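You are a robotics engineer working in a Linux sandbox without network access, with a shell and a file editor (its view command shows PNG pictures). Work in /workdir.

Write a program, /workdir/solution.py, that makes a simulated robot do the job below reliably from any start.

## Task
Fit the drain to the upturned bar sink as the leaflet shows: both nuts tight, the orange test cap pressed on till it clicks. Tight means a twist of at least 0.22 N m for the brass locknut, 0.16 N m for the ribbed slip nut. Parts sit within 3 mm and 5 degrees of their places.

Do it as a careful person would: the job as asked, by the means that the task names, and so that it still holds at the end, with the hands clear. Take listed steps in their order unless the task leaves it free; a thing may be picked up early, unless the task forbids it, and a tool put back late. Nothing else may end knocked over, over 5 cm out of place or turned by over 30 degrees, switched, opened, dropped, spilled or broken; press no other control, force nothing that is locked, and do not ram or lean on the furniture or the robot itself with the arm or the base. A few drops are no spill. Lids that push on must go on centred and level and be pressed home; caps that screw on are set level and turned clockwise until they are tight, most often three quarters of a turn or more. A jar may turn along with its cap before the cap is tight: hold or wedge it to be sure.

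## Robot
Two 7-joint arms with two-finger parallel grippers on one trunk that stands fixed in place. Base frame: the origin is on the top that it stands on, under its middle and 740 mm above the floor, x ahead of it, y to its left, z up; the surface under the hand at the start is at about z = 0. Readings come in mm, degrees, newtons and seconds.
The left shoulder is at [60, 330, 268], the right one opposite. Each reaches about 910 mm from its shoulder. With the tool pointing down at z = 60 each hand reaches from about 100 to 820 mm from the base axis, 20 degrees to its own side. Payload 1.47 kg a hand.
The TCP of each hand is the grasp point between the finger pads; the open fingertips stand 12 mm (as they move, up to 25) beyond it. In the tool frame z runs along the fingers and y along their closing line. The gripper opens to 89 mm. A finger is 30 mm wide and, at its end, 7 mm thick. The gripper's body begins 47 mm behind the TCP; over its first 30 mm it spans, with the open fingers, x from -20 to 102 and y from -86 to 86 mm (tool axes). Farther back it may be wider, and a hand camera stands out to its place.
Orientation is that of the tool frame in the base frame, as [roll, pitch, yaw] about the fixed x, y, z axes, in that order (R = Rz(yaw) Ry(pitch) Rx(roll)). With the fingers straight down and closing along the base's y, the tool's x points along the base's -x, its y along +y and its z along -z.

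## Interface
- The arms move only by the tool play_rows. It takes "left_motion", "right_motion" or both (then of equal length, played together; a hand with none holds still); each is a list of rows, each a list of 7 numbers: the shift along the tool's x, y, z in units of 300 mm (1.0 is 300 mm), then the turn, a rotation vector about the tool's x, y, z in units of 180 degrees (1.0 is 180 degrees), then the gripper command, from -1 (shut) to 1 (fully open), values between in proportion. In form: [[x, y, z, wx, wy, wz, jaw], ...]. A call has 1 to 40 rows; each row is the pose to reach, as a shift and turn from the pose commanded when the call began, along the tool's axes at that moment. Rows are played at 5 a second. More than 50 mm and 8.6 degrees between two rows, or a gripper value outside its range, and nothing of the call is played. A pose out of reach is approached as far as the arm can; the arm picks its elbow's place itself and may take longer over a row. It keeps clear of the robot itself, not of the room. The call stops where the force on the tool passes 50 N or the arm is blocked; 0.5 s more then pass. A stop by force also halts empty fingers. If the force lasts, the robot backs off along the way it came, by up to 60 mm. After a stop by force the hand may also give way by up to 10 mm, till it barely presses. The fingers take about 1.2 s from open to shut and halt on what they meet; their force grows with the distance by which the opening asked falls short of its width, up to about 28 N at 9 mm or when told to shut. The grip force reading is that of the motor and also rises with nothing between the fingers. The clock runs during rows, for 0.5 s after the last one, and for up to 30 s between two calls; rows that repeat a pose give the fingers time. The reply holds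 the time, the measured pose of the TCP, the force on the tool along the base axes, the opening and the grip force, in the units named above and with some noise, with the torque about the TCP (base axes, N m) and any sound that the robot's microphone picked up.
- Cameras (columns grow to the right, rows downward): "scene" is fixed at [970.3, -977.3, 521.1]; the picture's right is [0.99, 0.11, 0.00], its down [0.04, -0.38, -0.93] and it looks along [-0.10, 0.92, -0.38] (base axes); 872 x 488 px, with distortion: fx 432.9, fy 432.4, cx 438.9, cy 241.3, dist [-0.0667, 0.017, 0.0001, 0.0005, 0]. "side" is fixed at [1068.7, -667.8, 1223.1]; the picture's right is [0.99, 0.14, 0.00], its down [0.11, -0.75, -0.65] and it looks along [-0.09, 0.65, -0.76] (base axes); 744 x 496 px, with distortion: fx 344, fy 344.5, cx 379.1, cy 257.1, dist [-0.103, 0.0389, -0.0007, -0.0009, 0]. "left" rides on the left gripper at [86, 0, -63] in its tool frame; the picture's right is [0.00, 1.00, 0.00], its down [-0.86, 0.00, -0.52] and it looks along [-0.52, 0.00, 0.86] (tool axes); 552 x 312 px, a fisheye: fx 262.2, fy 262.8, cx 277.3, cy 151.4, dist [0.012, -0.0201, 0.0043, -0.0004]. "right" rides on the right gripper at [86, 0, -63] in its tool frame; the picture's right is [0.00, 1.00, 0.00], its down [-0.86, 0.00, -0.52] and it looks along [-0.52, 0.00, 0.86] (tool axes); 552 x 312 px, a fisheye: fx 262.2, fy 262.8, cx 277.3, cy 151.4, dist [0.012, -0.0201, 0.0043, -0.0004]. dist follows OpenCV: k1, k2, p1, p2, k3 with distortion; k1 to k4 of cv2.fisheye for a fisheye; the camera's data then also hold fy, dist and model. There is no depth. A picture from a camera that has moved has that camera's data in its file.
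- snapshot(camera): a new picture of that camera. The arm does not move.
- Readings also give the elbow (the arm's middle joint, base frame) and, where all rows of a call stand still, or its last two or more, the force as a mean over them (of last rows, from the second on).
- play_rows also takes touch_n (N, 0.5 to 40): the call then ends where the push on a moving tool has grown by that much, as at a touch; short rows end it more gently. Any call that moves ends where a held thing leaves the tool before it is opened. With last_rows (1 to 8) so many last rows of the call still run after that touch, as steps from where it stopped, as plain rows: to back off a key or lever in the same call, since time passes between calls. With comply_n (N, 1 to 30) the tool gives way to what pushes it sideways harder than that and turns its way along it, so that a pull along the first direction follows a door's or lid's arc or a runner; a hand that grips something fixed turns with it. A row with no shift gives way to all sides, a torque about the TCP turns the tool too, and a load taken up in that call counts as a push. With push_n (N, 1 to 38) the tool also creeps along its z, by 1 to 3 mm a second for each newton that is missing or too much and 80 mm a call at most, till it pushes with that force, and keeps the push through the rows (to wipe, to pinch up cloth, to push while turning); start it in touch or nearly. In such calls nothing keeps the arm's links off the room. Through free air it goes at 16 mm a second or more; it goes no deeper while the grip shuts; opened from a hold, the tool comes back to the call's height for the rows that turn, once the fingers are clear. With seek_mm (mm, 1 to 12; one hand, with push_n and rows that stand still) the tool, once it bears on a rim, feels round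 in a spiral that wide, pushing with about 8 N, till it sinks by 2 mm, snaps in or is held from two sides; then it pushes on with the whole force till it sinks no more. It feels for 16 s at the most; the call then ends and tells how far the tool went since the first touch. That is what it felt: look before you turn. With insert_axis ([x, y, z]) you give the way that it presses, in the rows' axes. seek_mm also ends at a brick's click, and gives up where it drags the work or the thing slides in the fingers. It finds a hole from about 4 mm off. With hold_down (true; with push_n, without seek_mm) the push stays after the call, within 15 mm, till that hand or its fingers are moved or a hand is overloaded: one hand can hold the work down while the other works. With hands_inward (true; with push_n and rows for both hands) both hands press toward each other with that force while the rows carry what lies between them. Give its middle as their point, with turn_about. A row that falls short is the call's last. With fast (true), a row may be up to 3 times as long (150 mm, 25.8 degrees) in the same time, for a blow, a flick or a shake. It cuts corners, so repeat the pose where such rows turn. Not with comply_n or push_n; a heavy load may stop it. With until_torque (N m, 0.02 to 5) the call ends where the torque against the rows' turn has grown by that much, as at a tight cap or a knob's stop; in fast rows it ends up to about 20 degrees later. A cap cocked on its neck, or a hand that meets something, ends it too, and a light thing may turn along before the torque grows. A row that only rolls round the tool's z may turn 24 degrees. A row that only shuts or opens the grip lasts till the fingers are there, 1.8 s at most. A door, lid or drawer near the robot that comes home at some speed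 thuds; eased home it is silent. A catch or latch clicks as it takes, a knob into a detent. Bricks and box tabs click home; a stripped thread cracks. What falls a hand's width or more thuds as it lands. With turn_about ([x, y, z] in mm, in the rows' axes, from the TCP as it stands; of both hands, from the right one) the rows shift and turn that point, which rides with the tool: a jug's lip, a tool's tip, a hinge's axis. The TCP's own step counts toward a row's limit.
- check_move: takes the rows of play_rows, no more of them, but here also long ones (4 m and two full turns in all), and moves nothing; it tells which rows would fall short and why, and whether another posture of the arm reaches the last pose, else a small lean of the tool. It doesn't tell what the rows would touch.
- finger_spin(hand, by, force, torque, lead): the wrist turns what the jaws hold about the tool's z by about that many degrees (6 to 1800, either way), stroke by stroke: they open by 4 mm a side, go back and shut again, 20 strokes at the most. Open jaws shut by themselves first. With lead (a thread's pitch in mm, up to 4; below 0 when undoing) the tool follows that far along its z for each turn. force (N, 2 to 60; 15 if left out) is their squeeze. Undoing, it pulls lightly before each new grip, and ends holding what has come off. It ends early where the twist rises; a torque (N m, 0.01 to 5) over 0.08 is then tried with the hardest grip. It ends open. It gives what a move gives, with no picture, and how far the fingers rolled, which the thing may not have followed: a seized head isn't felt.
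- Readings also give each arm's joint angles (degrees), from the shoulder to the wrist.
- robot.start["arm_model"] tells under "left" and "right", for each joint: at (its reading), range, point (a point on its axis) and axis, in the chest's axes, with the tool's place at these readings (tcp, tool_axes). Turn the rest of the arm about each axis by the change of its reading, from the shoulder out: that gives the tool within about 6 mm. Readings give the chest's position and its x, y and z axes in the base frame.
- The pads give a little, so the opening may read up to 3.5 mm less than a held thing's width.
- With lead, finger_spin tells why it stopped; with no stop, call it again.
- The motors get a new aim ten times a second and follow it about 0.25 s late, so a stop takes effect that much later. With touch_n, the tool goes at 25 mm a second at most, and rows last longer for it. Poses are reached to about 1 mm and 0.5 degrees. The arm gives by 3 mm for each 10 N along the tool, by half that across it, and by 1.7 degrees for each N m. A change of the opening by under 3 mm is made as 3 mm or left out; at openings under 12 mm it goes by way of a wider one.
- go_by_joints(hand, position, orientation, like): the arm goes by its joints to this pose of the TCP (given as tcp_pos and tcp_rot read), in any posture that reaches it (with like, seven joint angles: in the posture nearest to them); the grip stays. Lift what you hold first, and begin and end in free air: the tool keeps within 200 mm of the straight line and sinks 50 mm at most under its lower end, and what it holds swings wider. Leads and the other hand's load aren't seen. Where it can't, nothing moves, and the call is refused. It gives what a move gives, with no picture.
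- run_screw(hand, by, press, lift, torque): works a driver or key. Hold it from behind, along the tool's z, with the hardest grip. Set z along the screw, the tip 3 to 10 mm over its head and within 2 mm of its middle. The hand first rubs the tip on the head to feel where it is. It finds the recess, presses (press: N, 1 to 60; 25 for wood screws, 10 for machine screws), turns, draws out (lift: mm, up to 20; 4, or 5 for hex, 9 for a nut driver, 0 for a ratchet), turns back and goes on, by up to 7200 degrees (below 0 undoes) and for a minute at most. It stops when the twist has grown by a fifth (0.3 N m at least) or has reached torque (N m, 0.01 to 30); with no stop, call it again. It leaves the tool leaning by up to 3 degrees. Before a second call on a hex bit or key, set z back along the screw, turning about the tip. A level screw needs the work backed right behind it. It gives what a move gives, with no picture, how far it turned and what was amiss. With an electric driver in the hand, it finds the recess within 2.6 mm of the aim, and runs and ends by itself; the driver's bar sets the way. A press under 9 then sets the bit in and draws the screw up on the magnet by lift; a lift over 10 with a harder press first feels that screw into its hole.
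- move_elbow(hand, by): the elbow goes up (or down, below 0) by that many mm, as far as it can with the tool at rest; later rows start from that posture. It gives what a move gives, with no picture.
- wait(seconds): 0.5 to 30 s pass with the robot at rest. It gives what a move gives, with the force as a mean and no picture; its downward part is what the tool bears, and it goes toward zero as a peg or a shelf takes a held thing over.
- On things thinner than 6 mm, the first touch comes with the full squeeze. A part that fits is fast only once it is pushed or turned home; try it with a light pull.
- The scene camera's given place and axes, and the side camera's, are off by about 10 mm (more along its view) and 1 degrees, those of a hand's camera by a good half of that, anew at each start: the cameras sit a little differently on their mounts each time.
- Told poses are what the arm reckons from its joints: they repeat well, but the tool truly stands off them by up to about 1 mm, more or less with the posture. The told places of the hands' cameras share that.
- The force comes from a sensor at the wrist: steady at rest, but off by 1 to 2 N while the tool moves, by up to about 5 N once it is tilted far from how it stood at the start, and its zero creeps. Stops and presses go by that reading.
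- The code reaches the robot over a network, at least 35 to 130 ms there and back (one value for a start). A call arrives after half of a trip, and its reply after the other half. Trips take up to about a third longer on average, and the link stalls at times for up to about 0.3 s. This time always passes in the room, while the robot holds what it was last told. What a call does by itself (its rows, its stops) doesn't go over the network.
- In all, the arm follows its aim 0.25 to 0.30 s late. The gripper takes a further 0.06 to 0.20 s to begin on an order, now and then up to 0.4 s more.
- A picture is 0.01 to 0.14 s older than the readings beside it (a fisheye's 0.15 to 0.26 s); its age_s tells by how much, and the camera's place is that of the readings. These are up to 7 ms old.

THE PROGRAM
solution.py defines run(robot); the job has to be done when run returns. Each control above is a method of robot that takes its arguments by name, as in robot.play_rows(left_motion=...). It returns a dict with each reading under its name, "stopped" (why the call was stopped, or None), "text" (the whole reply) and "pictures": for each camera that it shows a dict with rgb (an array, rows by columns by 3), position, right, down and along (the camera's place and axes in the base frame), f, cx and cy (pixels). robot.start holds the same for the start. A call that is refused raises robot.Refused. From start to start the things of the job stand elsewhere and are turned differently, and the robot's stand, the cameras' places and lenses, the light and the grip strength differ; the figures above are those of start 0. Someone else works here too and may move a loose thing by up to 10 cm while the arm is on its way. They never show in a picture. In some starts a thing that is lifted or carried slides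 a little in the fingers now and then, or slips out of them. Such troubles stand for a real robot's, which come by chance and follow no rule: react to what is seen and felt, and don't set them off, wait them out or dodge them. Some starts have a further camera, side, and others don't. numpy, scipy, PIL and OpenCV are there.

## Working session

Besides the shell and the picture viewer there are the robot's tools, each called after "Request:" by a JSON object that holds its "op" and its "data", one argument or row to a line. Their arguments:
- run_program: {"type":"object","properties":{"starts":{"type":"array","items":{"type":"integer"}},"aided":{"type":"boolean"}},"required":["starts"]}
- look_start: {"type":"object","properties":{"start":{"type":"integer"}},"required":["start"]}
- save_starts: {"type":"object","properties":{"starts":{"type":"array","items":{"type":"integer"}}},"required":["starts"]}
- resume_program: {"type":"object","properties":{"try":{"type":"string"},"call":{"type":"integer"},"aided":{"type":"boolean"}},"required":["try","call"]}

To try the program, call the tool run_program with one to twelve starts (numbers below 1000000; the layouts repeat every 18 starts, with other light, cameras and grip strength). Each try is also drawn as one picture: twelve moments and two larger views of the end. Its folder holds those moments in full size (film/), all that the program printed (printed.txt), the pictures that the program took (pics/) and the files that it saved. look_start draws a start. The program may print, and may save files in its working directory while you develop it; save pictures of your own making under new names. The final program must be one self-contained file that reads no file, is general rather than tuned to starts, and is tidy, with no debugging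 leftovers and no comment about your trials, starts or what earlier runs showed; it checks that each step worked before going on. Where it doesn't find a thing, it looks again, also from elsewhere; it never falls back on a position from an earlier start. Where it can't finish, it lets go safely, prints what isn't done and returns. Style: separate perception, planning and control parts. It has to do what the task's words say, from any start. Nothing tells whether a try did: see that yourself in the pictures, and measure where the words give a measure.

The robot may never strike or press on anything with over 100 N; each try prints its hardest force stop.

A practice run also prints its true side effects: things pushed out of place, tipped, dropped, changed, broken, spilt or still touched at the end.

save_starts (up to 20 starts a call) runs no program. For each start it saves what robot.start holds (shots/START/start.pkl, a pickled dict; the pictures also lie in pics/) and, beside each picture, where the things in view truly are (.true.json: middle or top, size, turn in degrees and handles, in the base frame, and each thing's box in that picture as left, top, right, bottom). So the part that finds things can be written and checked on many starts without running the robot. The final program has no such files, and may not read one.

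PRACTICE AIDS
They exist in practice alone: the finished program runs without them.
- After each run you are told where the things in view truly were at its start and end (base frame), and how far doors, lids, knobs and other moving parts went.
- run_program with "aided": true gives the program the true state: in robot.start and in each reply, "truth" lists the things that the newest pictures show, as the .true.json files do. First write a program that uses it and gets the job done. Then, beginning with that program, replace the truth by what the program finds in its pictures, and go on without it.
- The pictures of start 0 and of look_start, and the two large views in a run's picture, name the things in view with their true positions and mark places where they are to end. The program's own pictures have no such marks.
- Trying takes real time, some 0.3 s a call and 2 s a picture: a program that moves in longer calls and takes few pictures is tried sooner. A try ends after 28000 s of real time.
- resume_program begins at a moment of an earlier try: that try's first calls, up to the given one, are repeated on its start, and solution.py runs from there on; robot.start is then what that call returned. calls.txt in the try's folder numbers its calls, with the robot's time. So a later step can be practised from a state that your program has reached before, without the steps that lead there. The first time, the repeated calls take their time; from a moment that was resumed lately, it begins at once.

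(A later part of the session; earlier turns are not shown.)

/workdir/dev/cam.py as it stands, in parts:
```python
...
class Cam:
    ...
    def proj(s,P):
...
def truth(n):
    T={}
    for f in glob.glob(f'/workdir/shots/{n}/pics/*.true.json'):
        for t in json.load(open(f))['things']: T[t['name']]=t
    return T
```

```bash
cd /workdir; ls; ls src dev runs runs/006_start0 runs/006_start0/pics; cat runs/006_start0/printed.txt | cut -c1-260 | head -120
```

```text
dev
pics
runs
shots
solution.py
src
start0
dev:
aid.py
arm.py
base.py
cam.py
mk.sh
mont.py
ov_arm.py
t1.py
t2.py
x1.py

runs:
002_start0
003_start0
004_start0
005_start0
006_start0

runs/006_start0:
calls.txt
film
film.png
p_001_left.pkl
p_002_scene.pkl
p_003_left.pkl
p_004_left.pkl
p_005_left.pkl
p_006_left.pkl
p_007_left.pkl
p_008_left.pkl
p_009_left.pkl
p_010_left.pkl
p_011_left.pkl
pics
printed.txt
solution.py

runs/006_start0/pics:
000_left.json
000_left.png
000_right.json
000_right.png
000_scene.json
000_scene.png
000_side.json
000_side.png
011_left.json
011_left.png
012_scene.json
012_scene.png
015_left.json
015_left.png
018_left.json
018_left.png
020_left.json
020_left.png
025_left.json
025_left.png
028_left.json
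028_left.png
030_left.json
030_left.png
039_left.json
039_left.png
042_left.json
042_left.png
044_left.json
044_left.png

src:
a_geom.py
d_kin.py
travel right [450, -250, 300] clear 35.72835434050553 margin 25 1
  goq [ 24.4 -16.  -11.2 121.3  -3.2  74.5 -75.5] err [-2.1  0.1  1.7  0.   0.7 -0.1 -0.8] 2.1
travel left [520, 380, 280] clear 5.169209128071415 margin 8 4
  goq [ -11.2  -54.7    5.9  129.     7.4   78.5 -116.3] err [-0.1 -0.2  0.1  0.1  0.  -0.1 -0. ] 22.9
  goq [-41.6 -62.7   0.9 117.    6.7  71.5 -78.9] err [ 2.6  0.1 -0.6 -0.1 -2.  -0.1  1.7] 24.7
  goq [-72.1 -70.6  -4.2 105.1   6.1  64.4 -41.6] err [ 2.2 -0.3  0.4  0.2 -2.5 -0.2  2. ] 26.3
  goq [-85.4 -69.9  -4.8 102.5   2.1  64.  -22.9] err [ 2.  -0.   0.3 -0.2 -2.2  0.2  1.8] 27.6
  goq [-105.   -66.7   15.5  102.4   -0.8   62.   -16. ] err [ 0.3  0.2  0.1 -0.  -0.4  0.2  0. ] 28.8
  goq [-97.9 -41.9  46.1 106.7   8.2  68.  -18.1] err [ 3.   1.8 -0.8  0.4 -3.2 -0.4  2.7] 30.3
  goq [-91.1 -17.3  76.6 111.1  17.5  73.8 -20.1] err [ 2.8  3.  -1.4  0.  -3.  -0.6  2.2] 32.5
travel left [474.0, 485.0, 200] clear 17.834315541304406 margin 25 1
  goq [-102.8  -18.2   77.2  124.9   20.4   60.9  -36.4] err [ 2.8  3.4 -2.   0.  -3.7 -0.8  2.6] 34.4
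[-130.3  -39.   109.2  131.    52.7   48.1   32.5]
[-157.   -37.4  121.3  119.2   56.2   71.5   21.4]
   stopped: stopped in row 12 (left hand): the arm was blocked (upper arm on something outside); the commanded pose is now the measured one
   text: ['the left upper arm leant on something, up to 43 N', 'hardest press of base, trunk or arm so far: 43 N', 'stops so far: 1', 'stopped in row 12 (left hand): the arm was blocked (upper arm on something outside); the commanded pose is now the measured o
travel left [633.0, 443.0, 200] clear 57.1996933000642 margin 25 1
   text: ['hardest press of base, trunk or arm so far: 43 N', 'stops so far: 1']
  goq [-155.5  -30.4  134.4   90.1   22.8   69.1  -25.4] err [ 3.2 -2.  -4.8 -0.3  3.2  1.1 -1.7] 48.5
   text: ['hardest press of base, trunk or arm so far: 43 N', 'stops so far: 1']
   text: ['hardest press of base, trunk or arm so far: 43 N', 'stops so far: 1']
[-147.   -52.4  123.8   96.7   50.    59.2   49.3]
   text: ['hardest press of base, trunk or arm so far: 43 N', 'stops so far: 1']
[-166.5  -52.1  133.6   87.    59.9   77.9   39.4]
   text: ['hardest press of base, trunk or arm so far: 43 N', 'stops so far: 1']
travel left [472.0, 310.0, 200] clear -16.33060865907509 margin 25 3
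   text: ['hardest press of base, trunk or arm so far: 43 N', 'stops so far: 1']
  goq [-129.9   -8.9  119.5  107.3    6.    65.9   -5.7] err [ 5.6 -1.7 -6.5 -0.1  2.3  0.2 -1.5] 61.1
   stopped: stopped (left hand): the arm was blocked; the commanded pose is now the measured one
   text: ['the left upper arm leant on something, up to 74 N', 'hardest press of base, trunk or arm so far: 74 N', 'stops so far: 2', 'stopped (left hand): the arm was blocked; the commanded pose is now the measured one']
  goq [-108.8   15.4  111.3  124.5  -15.3   61.6   16.8] err [ -4.9 -15.8  -2.9  -8.7  14.7   1.7 -13.5] 63.5
   stopped: stopped (left hand): the arm was blocked (upper arm on something outside); the commanded pose is now the measured one
   text: ['the left upper arm leant on something, up to 93 N', 'hardest press of base, trunk or arm so far: 93 N', 'stops so far: 3', 'stopped (left hand): the arm was blocked (upper arm on something outside); the commanded pose is now the measured one']
  goq [-107.8   17.4  111.8  125.7  -17.5   61.8   18.3] err [ -1.4 -19.8  -7.2  -8.7  18.9   0.4 -15.8] 67.6
   stopped: stopped (left hand): the arm was blocked; the commanded pose is now the measured one
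   text: ['the left upper arm leant on something, up to 43 N', 'hardest press of base, trunk or arm so far: 93 N', 'stops so far: 4', 'stopped (left hand): the arm was blocked; the commanded pose is now the measured one']
  goq [-104.8   24.7  113.5  130.4  -25.6   62.5   23.3] err [ -0.7 -27.4 -11.2 -11.1  28.   -0.7 -21.7] 69.6
   text: ['hardest press of base, trunk or arm so far: 93 N', 'stops so far: 4']
   text: ['hardest press of base, trunk or arm so far: 93 N', 'stops so far: 4']
[-105.4    3.3  108.2  138.5   -4.7   42.5   96.7]
   text: ['hardest press of base, trunk or arm so far: 93 N', 'stops so far: 4']
[-116.4   -9.4  106.9  134.4   42.1   56.3   51.8]
   stopped: stopped in row 8 (left hand): the arm was blocked (upper arm on something outside); the commanded pose is now the measured one
   text: ['the left upper arm leant on something, up to 51 N', 'hardest press of base, trunk or arm so far: 93 N', 'stops so far: 5', 'stopped in row 8 (left hand): the arm was blocked (upper arm on something outside); the commanded pose is now the measured on
```

```bash
cd /workdir; cat src/a_geom.py src/d_kin.py; cat dev/aid.py; cat dev/x1.py; cat dev/cam.py
```

```text
import itertools
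from dataclasses import dataclass, field

import cv2
import numpy as np
from scipy import ndimage
from scipy.optimize import least_squares
from scipy.spatial.transform import Rotation

UP = np.array([0.0, 0.0, 1.0])


def vec(*values):
    return np.array(values, float)


def unit(v):
    return v / np.maximum(np.linalg.norm(v, axis=-1, keepdims=True), 1e-12)


def turn(axis, degrees=1.0):
    """Rotation about `axis` by its length times `degrees`."""
    return Rotation.from_rotvec(np.asarray(axis, float) * degrees, degrees=True).as_matrix()


def turn_between(start, end):
    """Rotation vector in degrees, in the base frame, from one orientation to another."""
    return Rotation.from_matrix(end @ np.swapaxes(start, -1, -2)).as_rotvec(degrees=True)


def heading(degrees):
    return vec(np.cos(np.radians(degrees)), np.sin(np.radians(degrees)), 0.0)


def bearing(v):
    return float(np.degrees(np.arctan2(v[1], v[0])))


def wrap(degrees, period=360.0):
    return (degrees + period / 2) % period - period / 2


def pointing_down(yaw):
    """Tool orientation with the fingers straight down and the camera on the side `yaw`."""
    return np.column_stack([heading(yaw), heading(yaw - 90.0), -UP])


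def at_height(point, z):
    return vec(point[0], point[1], z)


def gap_xy(a, b):
    return float(np.hypot(a[0] - b[0], a[1] - b[1]))
# Capsules round the right arm's links at zero joint angles: link, two ends (from the shoulder), radius.
LINK_CAPSULES = [
    (0, (0, 30, 0), (0, 85, 0), 48), (1, (0, 85, 0), (0, 85, 85), 47), (1, (0, 85, 85), (0, 0, 110), 48),
    (1, (0, 0, 110), (0, 0, 200), 46), (2, (0, 0, 200), (52, 0, 293), 46), (2, (52, 0, 293), (52, -75, 293), 45),
    (3, (52, -75, 293), (-15, -75, 360), 43), (3, (-15, -75, 360), (-25, 0, 385), 43),
    (3, (-25, 0, 385), (-25, 0, 476), 42), (4, (-25, 0, 476), (-25, -55, 570), 41),
    (4, (-25, -55, 570), (-25, -55, 635), 41), (5, (-25, 0, 635), (-101, 0, 635), 41),
    (5, (-101, 0, 635), (-101, 0, 732), 41)]
# Capsules round the hand in the tool frame: body, knuckles, camera, its bracket, the box opposite, fingers.
HAND_CAPSULES = [
    ((0, 0, -150), (0, 0, -88), 42), ((0, -68, -62), (0, 68, -62), 19), ((88, -12, -66), (88, 12, -66), 20),
    ((40, 0, -100), (85, 0, -75), 15), ((-45, 0, -105), (-45, 0, -85), 22),
    ((0, -55, -45), (0, -50, -5), 16), ((0, 55, -45), (0, 50, -5), 16)]
JOINT_MARGIN = 9.0


@dataclass
class Block:
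    """An obstacle: a box whose faces are pushed out by `radius`."""
    centre: np.ndarray
    half: np.ndarray
    axes: np.ndarray = field(default_factory=lambda: np.eye(3))
    radius: float = 0.0

    @staticmethod
    def capsule(a, b, radius):
        a, b = np.asarray(a, float), np.asarray(b, float)
        return Block((a + b) / 2, vec(0, 0, np.linalg.norm(b - a) / 2), frame_on(unit(b - a)), radius)

    def distance(self, points):
        d = np.abs((points - self.centre) @ self.axes) - self.half
        return np.linalg.norm(np.maximum(d, 0.0), axis=-1) + np.minimum(d.max(axis=-1), 0.0) - self.radius


def frame_on(axis):
    """Orthonormal frame whose third column is `axis`."""
    side = unit(np.cross(vec(0, 1, 0) if abs(axis[1]) < 0.9 else vec(1, 0, 0), axis))
    return np.column_stack([side, np.cross(axis, side), axis])


class Kinematics:
    """One arm's chain of joints and the spheres that enclose it; postures are rows of seven angles."""

    def __init__(self, start, hand):
        model = start["arm_model"][hand]
        origin, chest = np.array(start["chest position"], float), np.array(start["chest axes"], float).T
        self.points = np.array(model["point"], float) @ chest.T + origin
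        self.axes = unit(np.array(model["axis"], float)) @ chest.T
        self.limits = np.array(model["range"], float) + vec(JOINT_MARGIN, -JOINT_MARGIN)
        rot, shift = (a[0] for a in self.frames(-np.array([model["at"]], float)))
        self.points = np.einsum("jab,jb->ja", rot, self.points) + shift
        self.axes = np.einsum("jab,jb->ja", rot, self.axes)
        self.tcp = rot[6] @ (chest @ model["tcp"] + origin) + shift[6]
        self.tool = Rotation.from_matrix(rot[6] @ chest @ np.array(model["tool_axes"], float).T).as_matrix()
        self.shoulder = self.points[0]
        mirror = vec(1, 1 if hand == "right" else -1, 1)
        self.capsules = [(link, self.shoulder + mirror * a, self.shoulder + mirror * b, r) for link, a, b, r in LINK_CAPSULES]
        self.capsules += [(6, self.tcp + self.tool @ a, self.tcp + self.tool @ b, r) for a, b, r in HAND_CAPSULES]
        balls = [(link, a + (b - a) * t, r) for link, a, b, r in self.capsules
                 for t in np.linspace(0, 1, int(np.linalg.norm(b - a) / (0.7 * r)) + 2)]
        self.ball_link, self.ball_centre, self.ball_radius = (np.array(column) for column in zip(*balls))
        self.column = Block.capsule(at_height(self.shoulder, 0), self.shoulder, 55)

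    def frames(self, postures):
        count = len(postures)
        rot, shift = np.empty((count, 7, 3, 3)), np.empty((count, 7, 3))
        r, s = np.tile(np.eye(3), (count, 1, 1)), np.zeros((count, 3))
        for j in range(7):
            k = np.cross(np.eye(3), self.axes[j])
            angle = np.radians(postures[:, j])[:, None, None]
            step = np.eye(3) + np.sin(angle) * k + (1 - np.cos(angle)) * (k @ k)
            s = s + np.einsum("nab,nb->na", r, self.points[j] - step @ self.points[j])
            r = r @ step
            rot[:, j], shift[:, j] = r, s
        return rot, shift

    def pose(self, posture):
        rot, shift = self.frames(np.atleast_2d(posture))
        return rot[0, 6] @ self.tcp + shift[0, 6], rot[0, 6] @ self.tool

    def step_to(self, postures, position, orientation):
        """One least-motion step of each posture towards a tool pose, and the error (mm) before it."""
        rot, shift = self.frames(postures)
        tcp = rot[:, 6] @ self.tcp + shift[:, 6]
        error = np.hstack([(position - tcp) / 1000, np.radians(turn_between(rot[:, 6] @ self.tool, orientation))])
        axes = np.einsum("njab,jb->nja", rot, self.axes)
        levers = (tcp[:, None] - np.einsum("njab,jb->nja", rot, self.points) - shift) / 1000
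        jacobian = np.concatenate([np.cross(axes, levers), axes], axis=2)
        gram = np.swapaxes(jacobian, 1, 2) @ jacobian + 1e-5 * np.eye(6)
        step = np.degrees((jacobian @ np.linalg.solve(gram, error[..., None]))[..., 0])
        step /= np.maximum(np.abs(step).max(axis=1, keepdims=True) / 25.0, 1.0)
        return postures + step, np.linalg.norm(error * vec(1000, 1000, 1000, 200, 200, 200), axis=1)

    def in_range(self, postures):
        return np.all((postures > self.limits[:, 0]) & (postures < self.limits[:, 1]), axis=-1)

    def postures_for(self, position, orientation):
        """A spread of elbow-up postures that all put the tool at this pose."""
        sign = self.axes[0, 2]
        aim = bearing(position - self.shoulder)
        wrist = sign * (aim - bearing(orientation[:, 0]))
        seeds = np.array([(first, lean, sign * aim - first, 110, 0, 70, wrist)
                          for first in range(-165, 166, 10) for lean in (-55, -30, -10, 10, 30, 55)], float)
        for _ in range(16):
            seeds, error = self.step_to(seeds, position, orientation)
        seeds = wrap(seeds)
        return seeds[(error < 0.5) & self.in_range(seeds) & (seeds[:, 3] > 30) & (np.abs(seeds[:, 4]) < 110)]

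    def follow(self, postures, position, orientation):
        """The postures (steps by starts by joints) that rows towards a pose lead through, and which arrive."""
        p0, r0 = self.pose(postures[0])
        spin = turn_between(r0, orientation)
        count = int(max(np.linalg.norm(position - p0) / 20, np.linalg.norm(spin) / 8)) + 2
        trail, good = [], np.ones(len(postures), bool)
        for t in np.linspace(0, 1, count)[1:]:
            for _ in range(3):
                postures, error = self.step_to(postures, p0 + (position - p0) * t, turn(spin, t) @ r0)
            good &= (error < 1.0) & self.in_range(postures)
            trail.append(postures)
        return np.array(trail), good

    def balls(self, postures):
        rot, shift = self.frames(postures)
        return np.einsum("nsab,sb->nsa", rot[:, self.ball_link], self.ball_centre) + shift[:, self.ball_link]

    def blocks(self, posture):
        """This arm as obstacles for the other one."""
        rot, shift = (a[0] for a in self.frames(np.array([posture], float)))
        return [self.column] + [Block.capsule(rot[j] @ a + shift[j], rot[j] @ b + shift[j], r + 15)
                                for j, a, b, r in self.capsules]

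    def clearance(self, postures, blocks):
        """Smallest gap of each posture to the blocks and between the hand and the arm's own base."""
        balls = self.balls(postures)
        low, high = balls.min(axis=(0, 1)), balls.max(axis=(0, 1))
        gaps = np.full(balls.shape[:2], 100.0)
        for block in blocks:
            extent = np.abs(block.axes) @ block.half + block.radius + 100.0
            if np.all(block.centre + extent > low) and np.all(block.centre - extent < high):
                gaps = np.minimum(gaps, block.distance(balls) - self.ball_radius)
        far, near = self.ball_link >= 4, self.ball_link <= 1
        own = np.linalg.norm(balls[:, far, None] - balls[:, None, near], axis=-1) - self.ball_radius[near]
        own = np.minimum(own.min(axis=2), self.column.distance(balls[:, far])) - self.ball_radius[far] - 10.0
        return np.minimum(gaps.min(axis=1), own.min(axis=1))


def joint_line(a, b):
    return a + (b - a) * np.linspace(0, 1, int(np.abs(b - a).max() / 2.5) + 2)[:, None]


def find_route(kin, start, goal, blocks, margin, tries=1500):
    """Postures from start to goal whose joint-space segments keep the margin, or None (RRT-connect)."""
    ends = np.array([start, goal])
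    allowance = np.minimum(kin.clearance(ends, blocks) - 1.0, margin)

    def clear_count(line):
        away = np.abs(line[:, None] - ends).max(axis=2)
        need = np.minimum((allowance + 0.6 * np.maximum(away - 3.0, 0.0)).min(axis=1), margin)
        bad = np.flatnonzero(kin.clearance(line, blocks) < need)
        return bad[0] if len(bad) else len(line)

    def is_clear(a, b):
        line = joint_line(a, b)
        return clear_count(line) == len(line)

    def grow(tree, target):
        nodes = np.array([node for node, _ in tree])
        parent = int(np.argmin(((nodes - target) ** 2) @ vec(4, 4, 2, 2, 0.5, 0.5, 0.1)))
        line = joint_line(nodes[parent], target)
        count = clear_count(line)
        if count < len(line) and count < 4:
            return None
        tree.append((line[-1] if count == len(line) else line[count - 2], parent))
        return count == len(line)

    def trace(tree):
        index, nodes = len(tree) - 1, []
        while index is not None:
            node, index = tree[index]
            nodes.append(node)
        return nodes

    if is_clear(start, goal):
        return [goal]
    random = np.random.default_rng(1)
    trees = [(start, None)], [(goal, None)]
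    for attempt in range(tries):
        first, second = trees[attempt % 2], trees[1 - attempt % 2]
        seed = first[random.integers(len(first))][0] if random.random() < 0.6 else start + (goal - start) * random.random()
        target = np.clip(seed + random.normal(size=7) * vec(30, 18, 35, 20, 20, 20, 20), *kin.limits.T)
        if grow(first, target) is not None and grow(second, first[-1][0]):
            route = trace(trees[0])[::-1] + trace(trees[1])[1:]
            break
    else:
        return None
    for _ in range(120):
        if len(route) < 3:
            break
        i, j = np.sort(random.choice(len(route) - 1, 2, replace=False))
        a, b = (route[k] + (route[k + 1] - route[k]) * random.random() for k in (i, j))
        if is_clear(a, b):
            route = route[:i + 1] + [a, b] + route[j + 1:]
    short, i = [], 0
    while i < len(route) - 1:
        i = next(j for j in range(len(route) - 1, i, -1) if j == i + 1 or is_clear(route[i], route[j]))
        short.append(route[i])
    return short
import pickle
np.set_printoptions(precision=1,suppress=True,linewidth=200)
def aided_world(T,dy=0,skip_leaflet=False):
    L=T['leaflet']; c=vec(*L['centre']); u=heading(L['yaw']); f=heading(L['yaw']-90)
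    top=at_height(c-f*83,265); bot=at_height(c+f*96,0); n=unit(top-bot)
    B=[Block((top+bot)/2,vec(210,np.linalg.norm(top-bot)/2,3),np.column_stack([u,n,np.cross(u,n)])),Block(at_height(c-f*35,50),vec(210,60,50),np.column_stack([u,f,UP]))]
    if skip_leaflet: B=[]
    S=T['upturned bar sink']; B+=[Block(at_height(S['centre'],50),vec(115,115,50),turn(UP,S['yaw'])),Block.capsule(at_height(S['centre'],100),at_height(S['centre'],215),25)]
    B+=[Block(vec(300,0,-50),vec(2000,2000,140)),Block.capsule((-30,0,80),(-175,0,700),32)]
    o,a=vec(68,668+dy,0),0
    R=turn(UP,a); P=lambda x,y,z:o+R@vec(x-68,y-668,z)
    B+=[Block.capsule(P(0,130,458),P(0,510,458),10),Block(P(10,1000,500),vec(50,490,1000),R),Block(P(-385,330,400),vec(90,120,400),R)]
    return B
def rpy(r): return Rotation.from_euler('xyz', r, degrees=True).as_matrix()
def to_rpy(R): return Rotation.from_matrix(R).as_euler('xyz', degrees=True)
class Bot:
    def __init__(s, robot):
        s.r=robot; s.last=robot.start; s.jaw={h:1. if s.last[h+'_width']>85 else -1. for h in ('left','right')}; s.n=0
        s.K={h:Kinematics(robot.start if 'arm_model' in robot.start else ARM,h) for h in ('left','right')}
        s.T={t['name']:t for t in robot.start.get('truth',[])}
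    def q(s,h): return np.array(s.last[h+'_joint angles'],float)
    def pose(s,h): return np.array(s.last[h+'_tcp_pos'],float), rpy(s.last[h+'_tcp_rot'])
    def call(s,name,**k):
        s.last=r=getattr(s.r,name)(**k)
        if r['stopped']: print('   stopped:',r['stopped'])
        extra=[l for l in r['text'].split('\n') if not l.startswith(('left_','right_','chest','time')) and 'joints allow' not in l]
        if extra: print('   text:',extra)
        return r
    def state(s,h,tag=''):
        r=s.last; print(tag,r['time'],r[h+'_tcp_pos'],r[h+'_tcp_rot'],'F',r[h+'_ft_force'],'T',r[h+'_wrist_torque'],'w',r[h+'_width'],r[h+'_finger_force'])
    def move(s,h,p=None,R=None,jaw=None,step=40,ang=8,hold=0,**k):
        p0,R0=s.pose(h)
        p=p0 if p is None else np.array(p,float); R=R0 if R is None else R
        if jaw is not None: s.jaw[h]=jaw
        d=R0.T@(p-p0); w=Rotation.from_matrix(R0.T@R).as_rotvec(degrees=True)
        n=max(1,int(np.ceil(max(np.linalg.norm(d)/step,np.linalg.norm(w)/ang))))
        rows=[list(d*(i+1)/n/300)+list(w*(i+1)/n/180)+[s.jaw[h]] for i in range(n)]
        rows+= [rows[-1]]*hold
        return s.call('play_rows',**{h+'_motion':[[float(x) for x in q] for q in rows]},**k)
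    def grip(s,h,w):
        s.jaw[h]=float(np.clip(w/44.4-1,-1,1)); return s.call('play_rows',**{h+'_motion':[[0,0,0,0,0,0,s.jaw[h]]]})
    def snap(s,cam,name=None):
        r=s.r.snapshot(camera=cam); pic=r['pictures'][cam]
        s.n+=1; name=name or f'{s.n:03d}_{cam}'
        pickle.dump({'pic':pic,'read':{k:v for k,v in {**s.last,**r}.items() if k!='pictures'}},open(f'p_{name}.pkl','wb'))
        s.T.update({t['name']:t for t in r.get('truth',[])})
        return pic
    def goq(s,h,q):
        p,R=s.K[h].pose(q)
        r=s.call('go_by_joints',hand=h,position=p.tolist(),orientation=to_rpy(R).tolist(),like=q.tolist())
        print('  goq',q,'err',s.q(h)-q,r['time'])
    def travel(s,h,p,R,B,then=()):
        k=s.K[h]; o='left' if h=='right' else 'right'; B=B+s.K[o].blocks(s.q(o)); Q=k.postures_for(np.array(p,float),R)
        c=k.clearance(Q,B); E=Q; B2=[b for b in B if b.half[0]<1000 and abs(b.centre[2]-157.5)>1 and b.centre[2]!=50]
        for pp,RR in then:
            tr,good=k.follow(E,np.array(pp,float),RR); E=tr[-1]
            c=np.where(good,np.minimum(c,k.clearance(tr.reshape(-1,7),B2).reshape(len(tr),-1).min(axis=0)),-99)
        score=np.minimum(c,30)*5-np.abs(Q-s.q(h))[:,:6].max(axis=1)*0.3-np.abs(Q[:,4])*.3
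        for i in np.argsort(-score)[:4]:
            for m in (25,15,8):
                route=find_route(k,s.q(h),Q[i],B,m,600)
                if route: break
            if route: break
        print('travel',h,p,'clear',c[i],'margin',m,len(route))
        for w in route:
            a=s.q(h); n=int(np.abs(w-a)[:6].max()/45)+1
            for t in range(1,n+1): s.goq(h,a+(w-a)*t/n)
def run(robot):
    b=Bot(robot); T=b.T; B=aided_world(T)
    b.travel('right',[450,-250,300],pointing_down(90),B)
    b.travel('left',[520,380,280],pointing_down(0),B)
    b.snap('left'); b.snap('scene')
    for n in ('tailpiece washer','ribbed slip nut','flanged tailpiece'):
        p=T[n]['centre']; z=45 if 'flanged' not in n else 115
        b.travel('left',[p[0],p[1],200],pointing_down(0),B,[([p[0],p[1],z],pointing_down(0)),([p[0],p[1],z],pointing_down(90))])
        for yaw in (0,90):
            r=b.move('left',[p[0],p[1],z],pointing_down(yaw)); b.snap('left')
        print(b.q('left'))
        R=pointing_down(90)@turn((0,-25,0))
        r=b.move('left',np.array([p[0],p[1],z])+pointing_down(90)@[0,0,0],R); b.snap('left')
        print(b.q('left'))
        b.move('left',[p[0],p[1],200],pointing_down(0))
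import numpy as np, cv2, pickle, json, glob
class Cam:
    def __init__(s,p):
        s.p=p; s.c=np.array(p['position'],float); s.R=np.array([p['right'],p['down'],p['along']],float).T
        s.K=np.array([[p['f'],0,p['cx']],[0,p.get('fy',p['f']),p['cy']],[0,0,1.]]); s.d=np.array(p['dist'],float); s.fish=p['model']=='fisheye'
        s.rgb=p.get('rgb')
    def proj(s,P):
        P=np.asarray(P,float); q=(P-s.c)@s.R
        if s.fish:
            r=np.hypot(q[...,0],q[...,1])+1e-9; t=np.arctan2(r,q[...,2]); t2=t*t
            k=t*(1+t2*(s.d[0]+t2*(s.d[1]+t2*(s.d[2]+t2*s.d[3]))))/r
            x,y=q[...,0]*k,q[...,1]*k
        else:
            x,y=q[...,0]/q[...,2],q[...,1]/q[...,2]; r2=x*x+y*y
            k=1+r2*(s.d[0]+r2*(s.d[1]+r2*s.d[4]))
            x,y=x*k+2*s.d[2]*x*y+s.d[3]*(r2+2*x*x),y*k+s.d[2]*(r2+2*y*y)+2*s.d[3]*x*y
        return np.stack([s.K[0,0]*x+s.K[0,2],s.K[1,1]*y+s.K[1,2]],-1)
    def ray(s,uv):
        uv=np.asarray(uv,float).reshape(-1,1,2)
        n=(cv2.fisheye.undistortPoints(uv,s.K,s.d) if s.fish else cv2.undistortPoints(uv,s.K,s.d)).reshape(-1,2)
        d=np.c_[n,np.ones(len(n))]@s.R.T
        return d/np.linalg.norm(d,axis=1)[:,None]
    def hit(s,uv,z):
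        d=s.ray(uv); return s.c+d*((z-s.c[2])/d[:,2])[:,None]
    def ortho(s,z,x0,x1,y0,y1,res):
        X,Y=np.meshgrid(np.arange(x1,x0,-res),np.arange(y1,y0,-res),indexing='ij')
        uv=s.proj(np.stack([X,Y,np.full_like(X,z,dtype=float)],-1)).astype(np.float32)
        return cv2.remap(s.rgb,uv[...,0],uv[...,1],cv2.INTER_CUBIC)
def start(n): return pickle.load(open(f'/workdir/shots/{n}/start.pkl','rb'))
def truth(n):
    T={}
    for f in glob.glob(f'/workdir/shots/{n}/pics/*.true.json'):
        for t in json.load(open(f))['things']: T[t['name']]=t
    return T
```

```bash
cd /workdir; cat dev/mont.py; cat dev/mk.sh; cd runs/006_start0/pics; python3 ../../../dev/mont.py /workdir/pics/m.png 2 1.7 015_left.png 018_left.png 020_left.png 025_left.png 028_left.png 030_left.png
```

```text
import sys,cv2,numpy as np,glob
# usage: mont.py out cols scale [rot] files...
out=sys.argv[1]; cols=int(sys.argv[2]); sc=float(sys.argv[3]); fs=sys.argv[4:]
rot=False
if fs[0]=='rot': rot=True; fs=fs[1:]
ims=[]
for f in fs:
    im=cv2.imread(f)
    if rot: im=im[::-1,::-1].copy()
    im=cv2.resize(im,None,fx=sc,fy=sc,interpolation=cv2.INTER_CUBIC if sc>1 else cv2.INTER_AREA)
    cv2.putText(im,'/'.join(f.split('/')[-3::2])[:-4],(4,14),0,0.45,(0,255,255),1); ims.append(im)
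H=max(i.shape[0] for i in ims); W=max(i.shape[1] for i in ims)
ims=[cv2.copyMakeBorder(i,0,H-i.shape[0],0,W-i.shape[1],0) for i in ims]
while len(ims)%cols: ims.append(np.zeros_like(ims[0]))
cv2.imwrite(out,np.vstack([np.hstack(ims[i:i+cols]) for i in range(0,len(ims),cols)]))
#!/bin/bash
cat src/a_geom.py src/d_kin.py dev/aid.py "$@" > solution.py
```

View /workdir/pics/m.png

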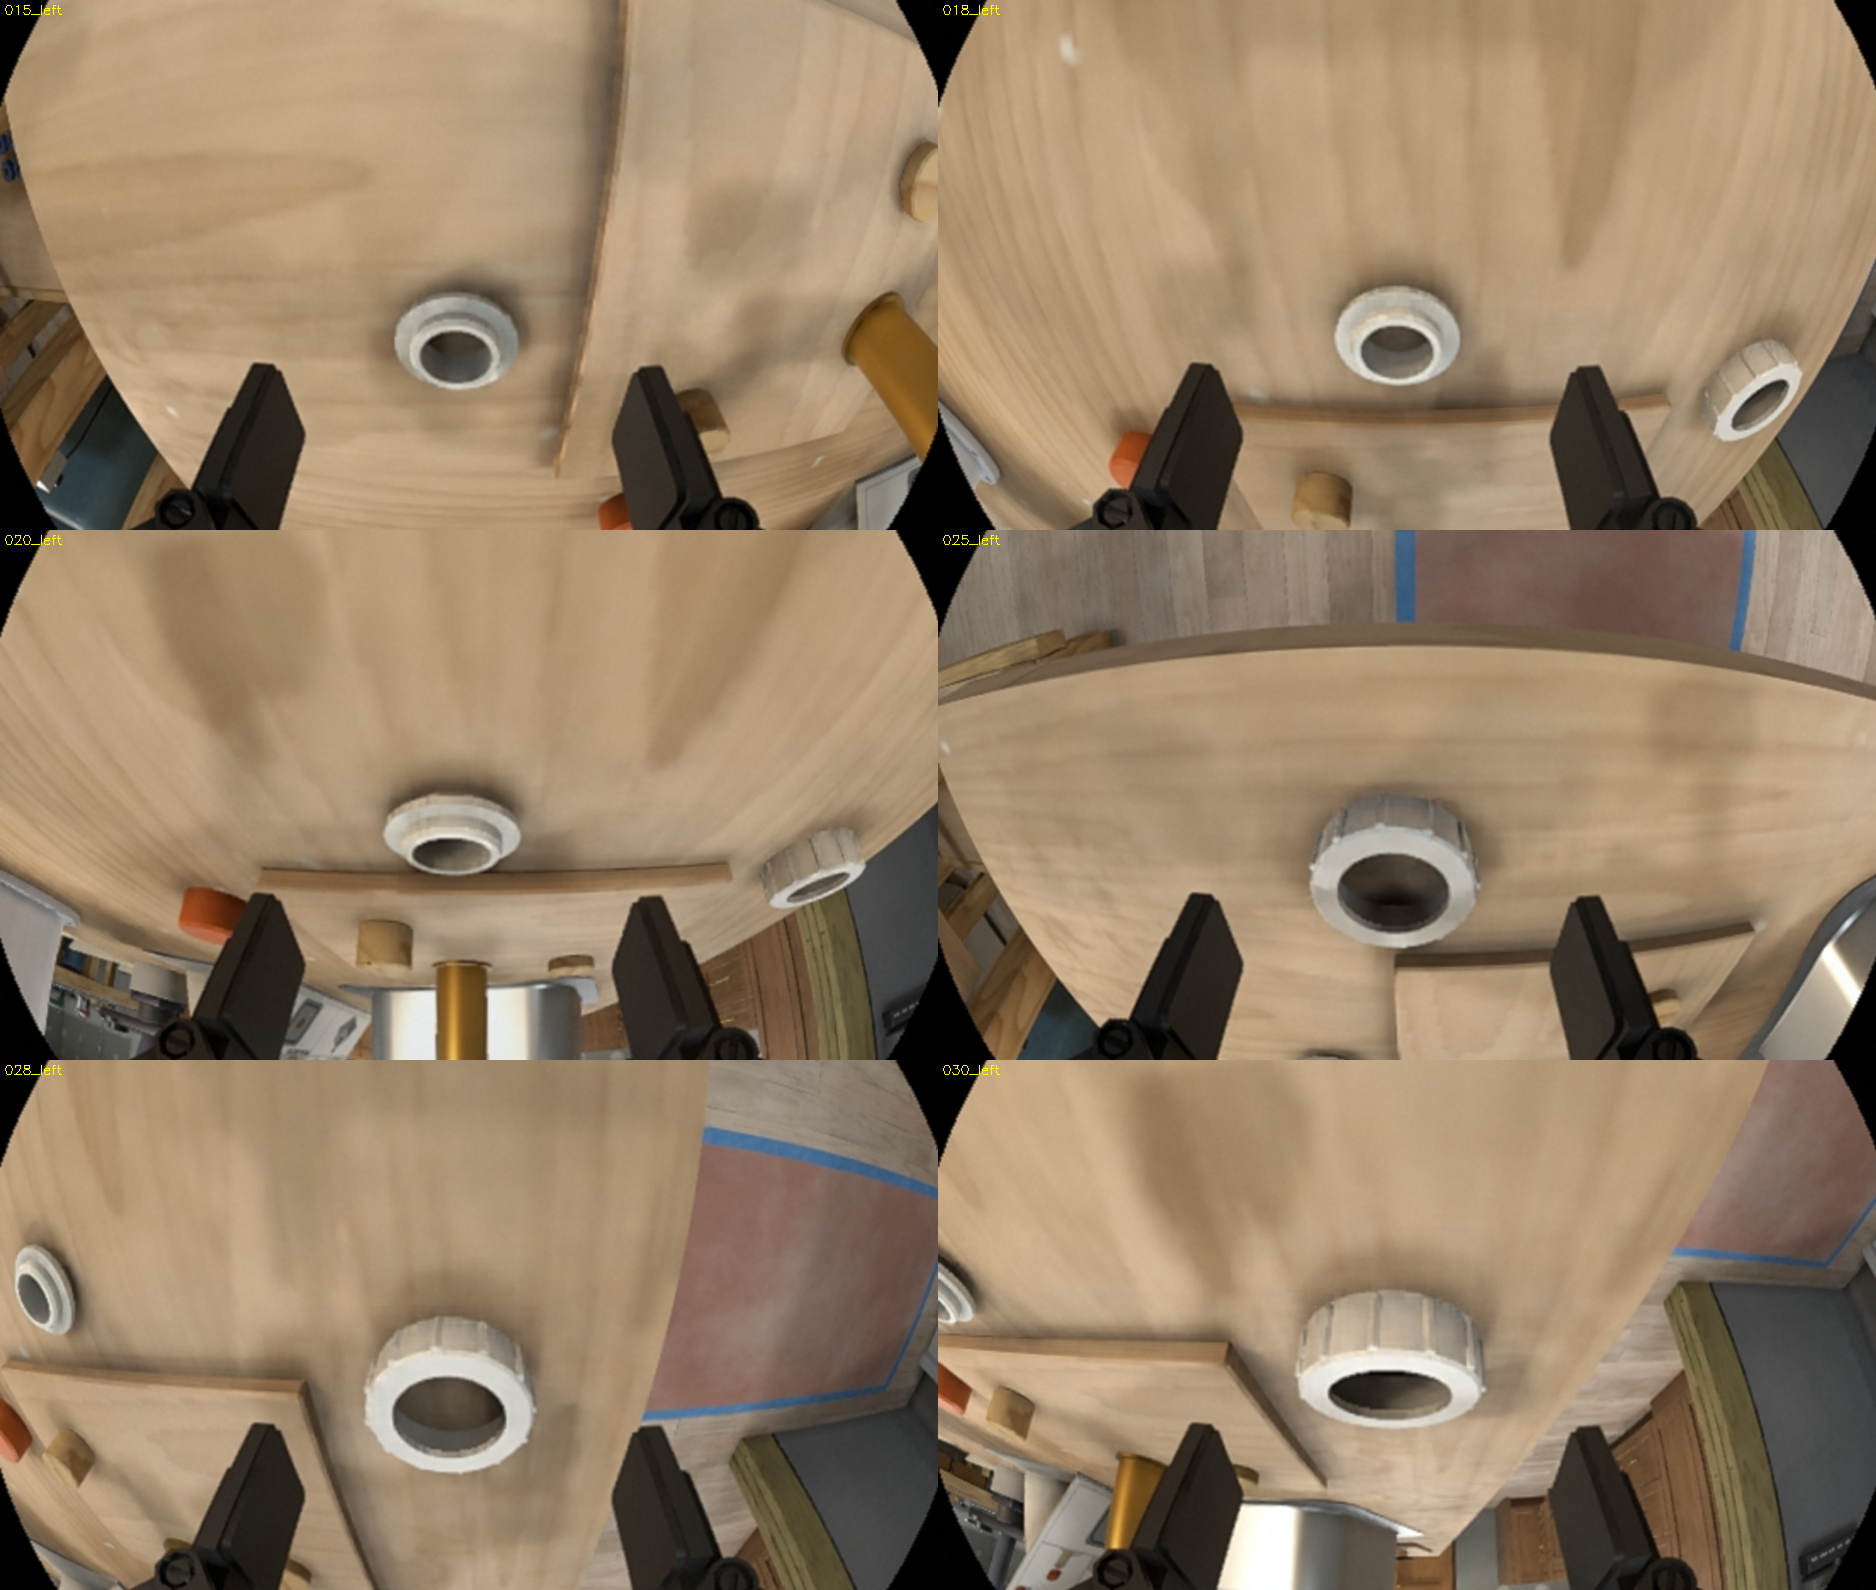

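View /workdir/start0/pics/000_scene.png

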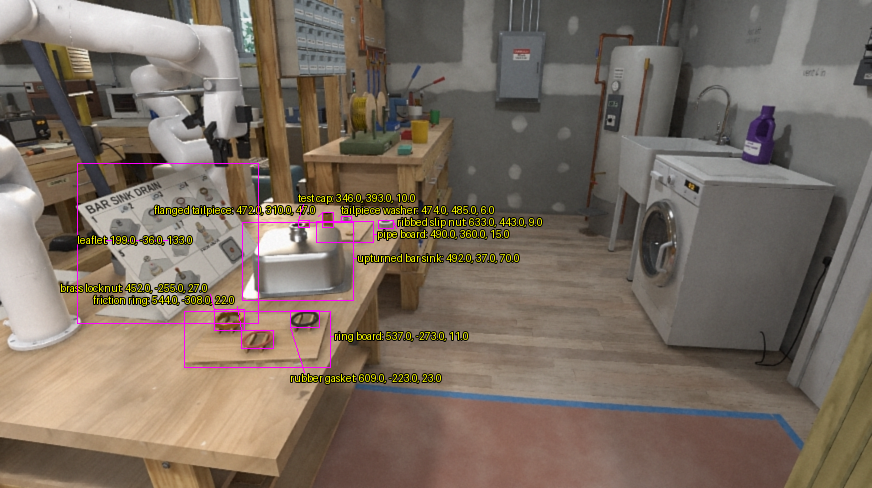

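View /workdir/start0/pics/000_side.png

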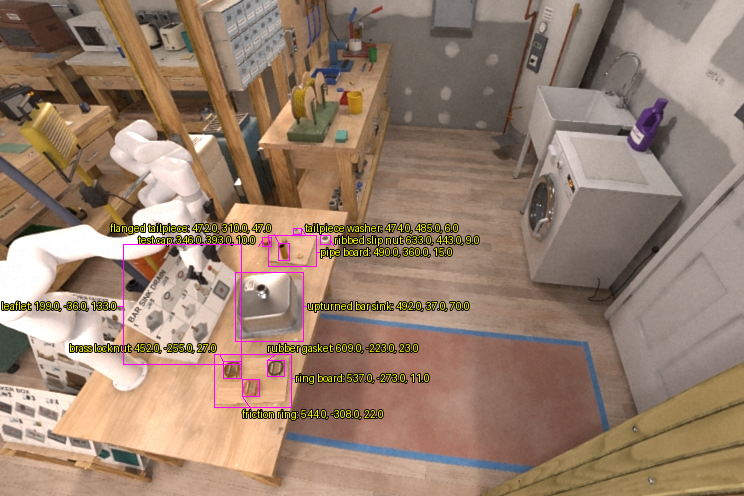

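```bash
cd /workdir; cat > dev/v1.py <<'E'
import sys; sys.path.insert(0,'dev')
from cam import *
ims=[]
T=truth(0)
for k,t in T.items(): print(k,t)
def load(f): return Cam(pickle.load(open(f,'rb'))['pic'])
c=np.array(T['tailpiece washer']['centre'])
for n in ('003','004','005','007','008'):
    cam=load(f'runs/006_start0/p_{n}_left.pkl'); uv=cam.proj(c); u,v=uv.round().astype(int)
    im=cv2.copyMakeBorder(cam.rgb,60,60,60,60,0)[v:v+120,u:u+120]
    ims.append(cv2.resize(im,None,fx=5,fy=5,interpolation=cv2.INTER_CUBIC)[::-1,::-1])
ims.append(ims[0]*0)
cv2.imwrite('pics/m.png',np.vstack([np.hstack(ims[:3]),np.hstack(ims[3:])])[...,::-1])
E
python3 dev/v1.py
```

```text
upturned bar sink {'name': 'upturned bar sink', 'centre': [492.0, 37.0, 70.0], 'size': [270.0, 270.0, 140.0], 'yaw': -74.0, 'tilt': 0, 'foot_top_z': [0.0, 140.0], 'box': [116, 116, 284, 275]}
rubber gasket {'name': 'rubber gasket', 'centre': [609.0, -223.0, 23.0], 'size': [60.0, 60.0, 4.0], 'yaw': 101.0, 'tilt': 0, 'foot_top_z': [21.0, 25.0], 'box': [98, 221, 121, 242]}
friction ring {'name': 'friction ring', 'centre': [544.0, -308.0, 22.0], 'size': [60.0, 60.0, 2.0], 'yaw': 101.0, 'tilt': 0, 'foot_top_z': [21.0, 23.0], 'box': [65, 198, 85, 219]}
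tailpiece washer {'name': 'tailpiece washer', 'centre': [474.0, 485.0, 6.0], 'size': [38.0, 38.0, 12.0], 'yaw': 35.0, 'tilt': 0, 'foot_top_z': [0.0, 13.0], 'box': [417, 178, 435, 195]}
flanged tailpiece {'name': 'flanged tailpiece', 'centre': [472.0, 310.0, 47.0], 'size': [38.0, 38.0, 75.0], 'yaw': 163.0, 'tilt': 0, 'foot_top_z': [9.0, 84.0], 'box': [334, 182, 365, 227]}
brass locknut {'name': 'brass locknut', 'centre': [452.0, -255.0, 27.0], 'size': [62.0, 62.0, 11.0], 'yaw': 101.0, 'tilt': 0, 'foot_top_z': [21.0, 32.0], 'box': [61, 166, 85, 194]}
ribbed slip nut {'name': 'ribbed slip nut', 'centre': [633.0, 443.0, 9.0], 'size': [51.0, 51.0, 17.0], 'yaw': -54.0, 'tilt': 0, 'foot_top_z': [0.0, 17.0]}
test cap {'name': 'test cap', 'centre': [346.0, 393.0, 10.0], 'size': [40.0, 40.0, 20.0], 'yaw': -162.0, 'tilt': 0, 'foot_top_z': [0.0, 20.0], 'box': [390, 115, 417, 142]}
leaflet {'name': 'leaflet', 'centre': [199.0, -36.0, 133.0], 'size': [420.0, 193.0, 265.0], 'yaw': 90.0, 'tilt': 0, 'foot_top_z': [0.0, 265.0], 'box': [-16, -59, 271, 121]}
pipe board {'name': 'pipe board', 'centre': [490.0, 360.0, 15.0], 'size': [170.0, 190.0, 29.0], 'yaw': 90.0, 'tilt': 0, 'foot_top_z': [0.0, 29.0], 'box': [320, 151, 420, 231]}
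ring board {'name': 'ring board', 'centre': [537.0, -273.0, 11.0], 'size': [170.0, 250.0, 21.0], 'yaw': 101.0, 'tilt': 0, 'foot_top_z': [0.0, 21.0], 'box': [42, 152, 137, 247]}Traceback (most recent call last):
  File "/workdir/dev/v1.py", line 11, in <module>
    ims.append(cv2.resize(im,None,fx=5,fy=5,interpolation=cv2.INTER_CUBIC)[::-1,::-1])
               ~~~~~~~~~~^^^^^^^^^^^^^^^^^^^^^^^^^^^^^^^^^^^^^^^^^^^^^^^^^
cv2.error: OpenCV(4.12.0) /io/opencv/modules/imgproc/src/resize.cpp:4208: error: (-215:Assertion failed) !ssize.empty() in function 'resize'
```

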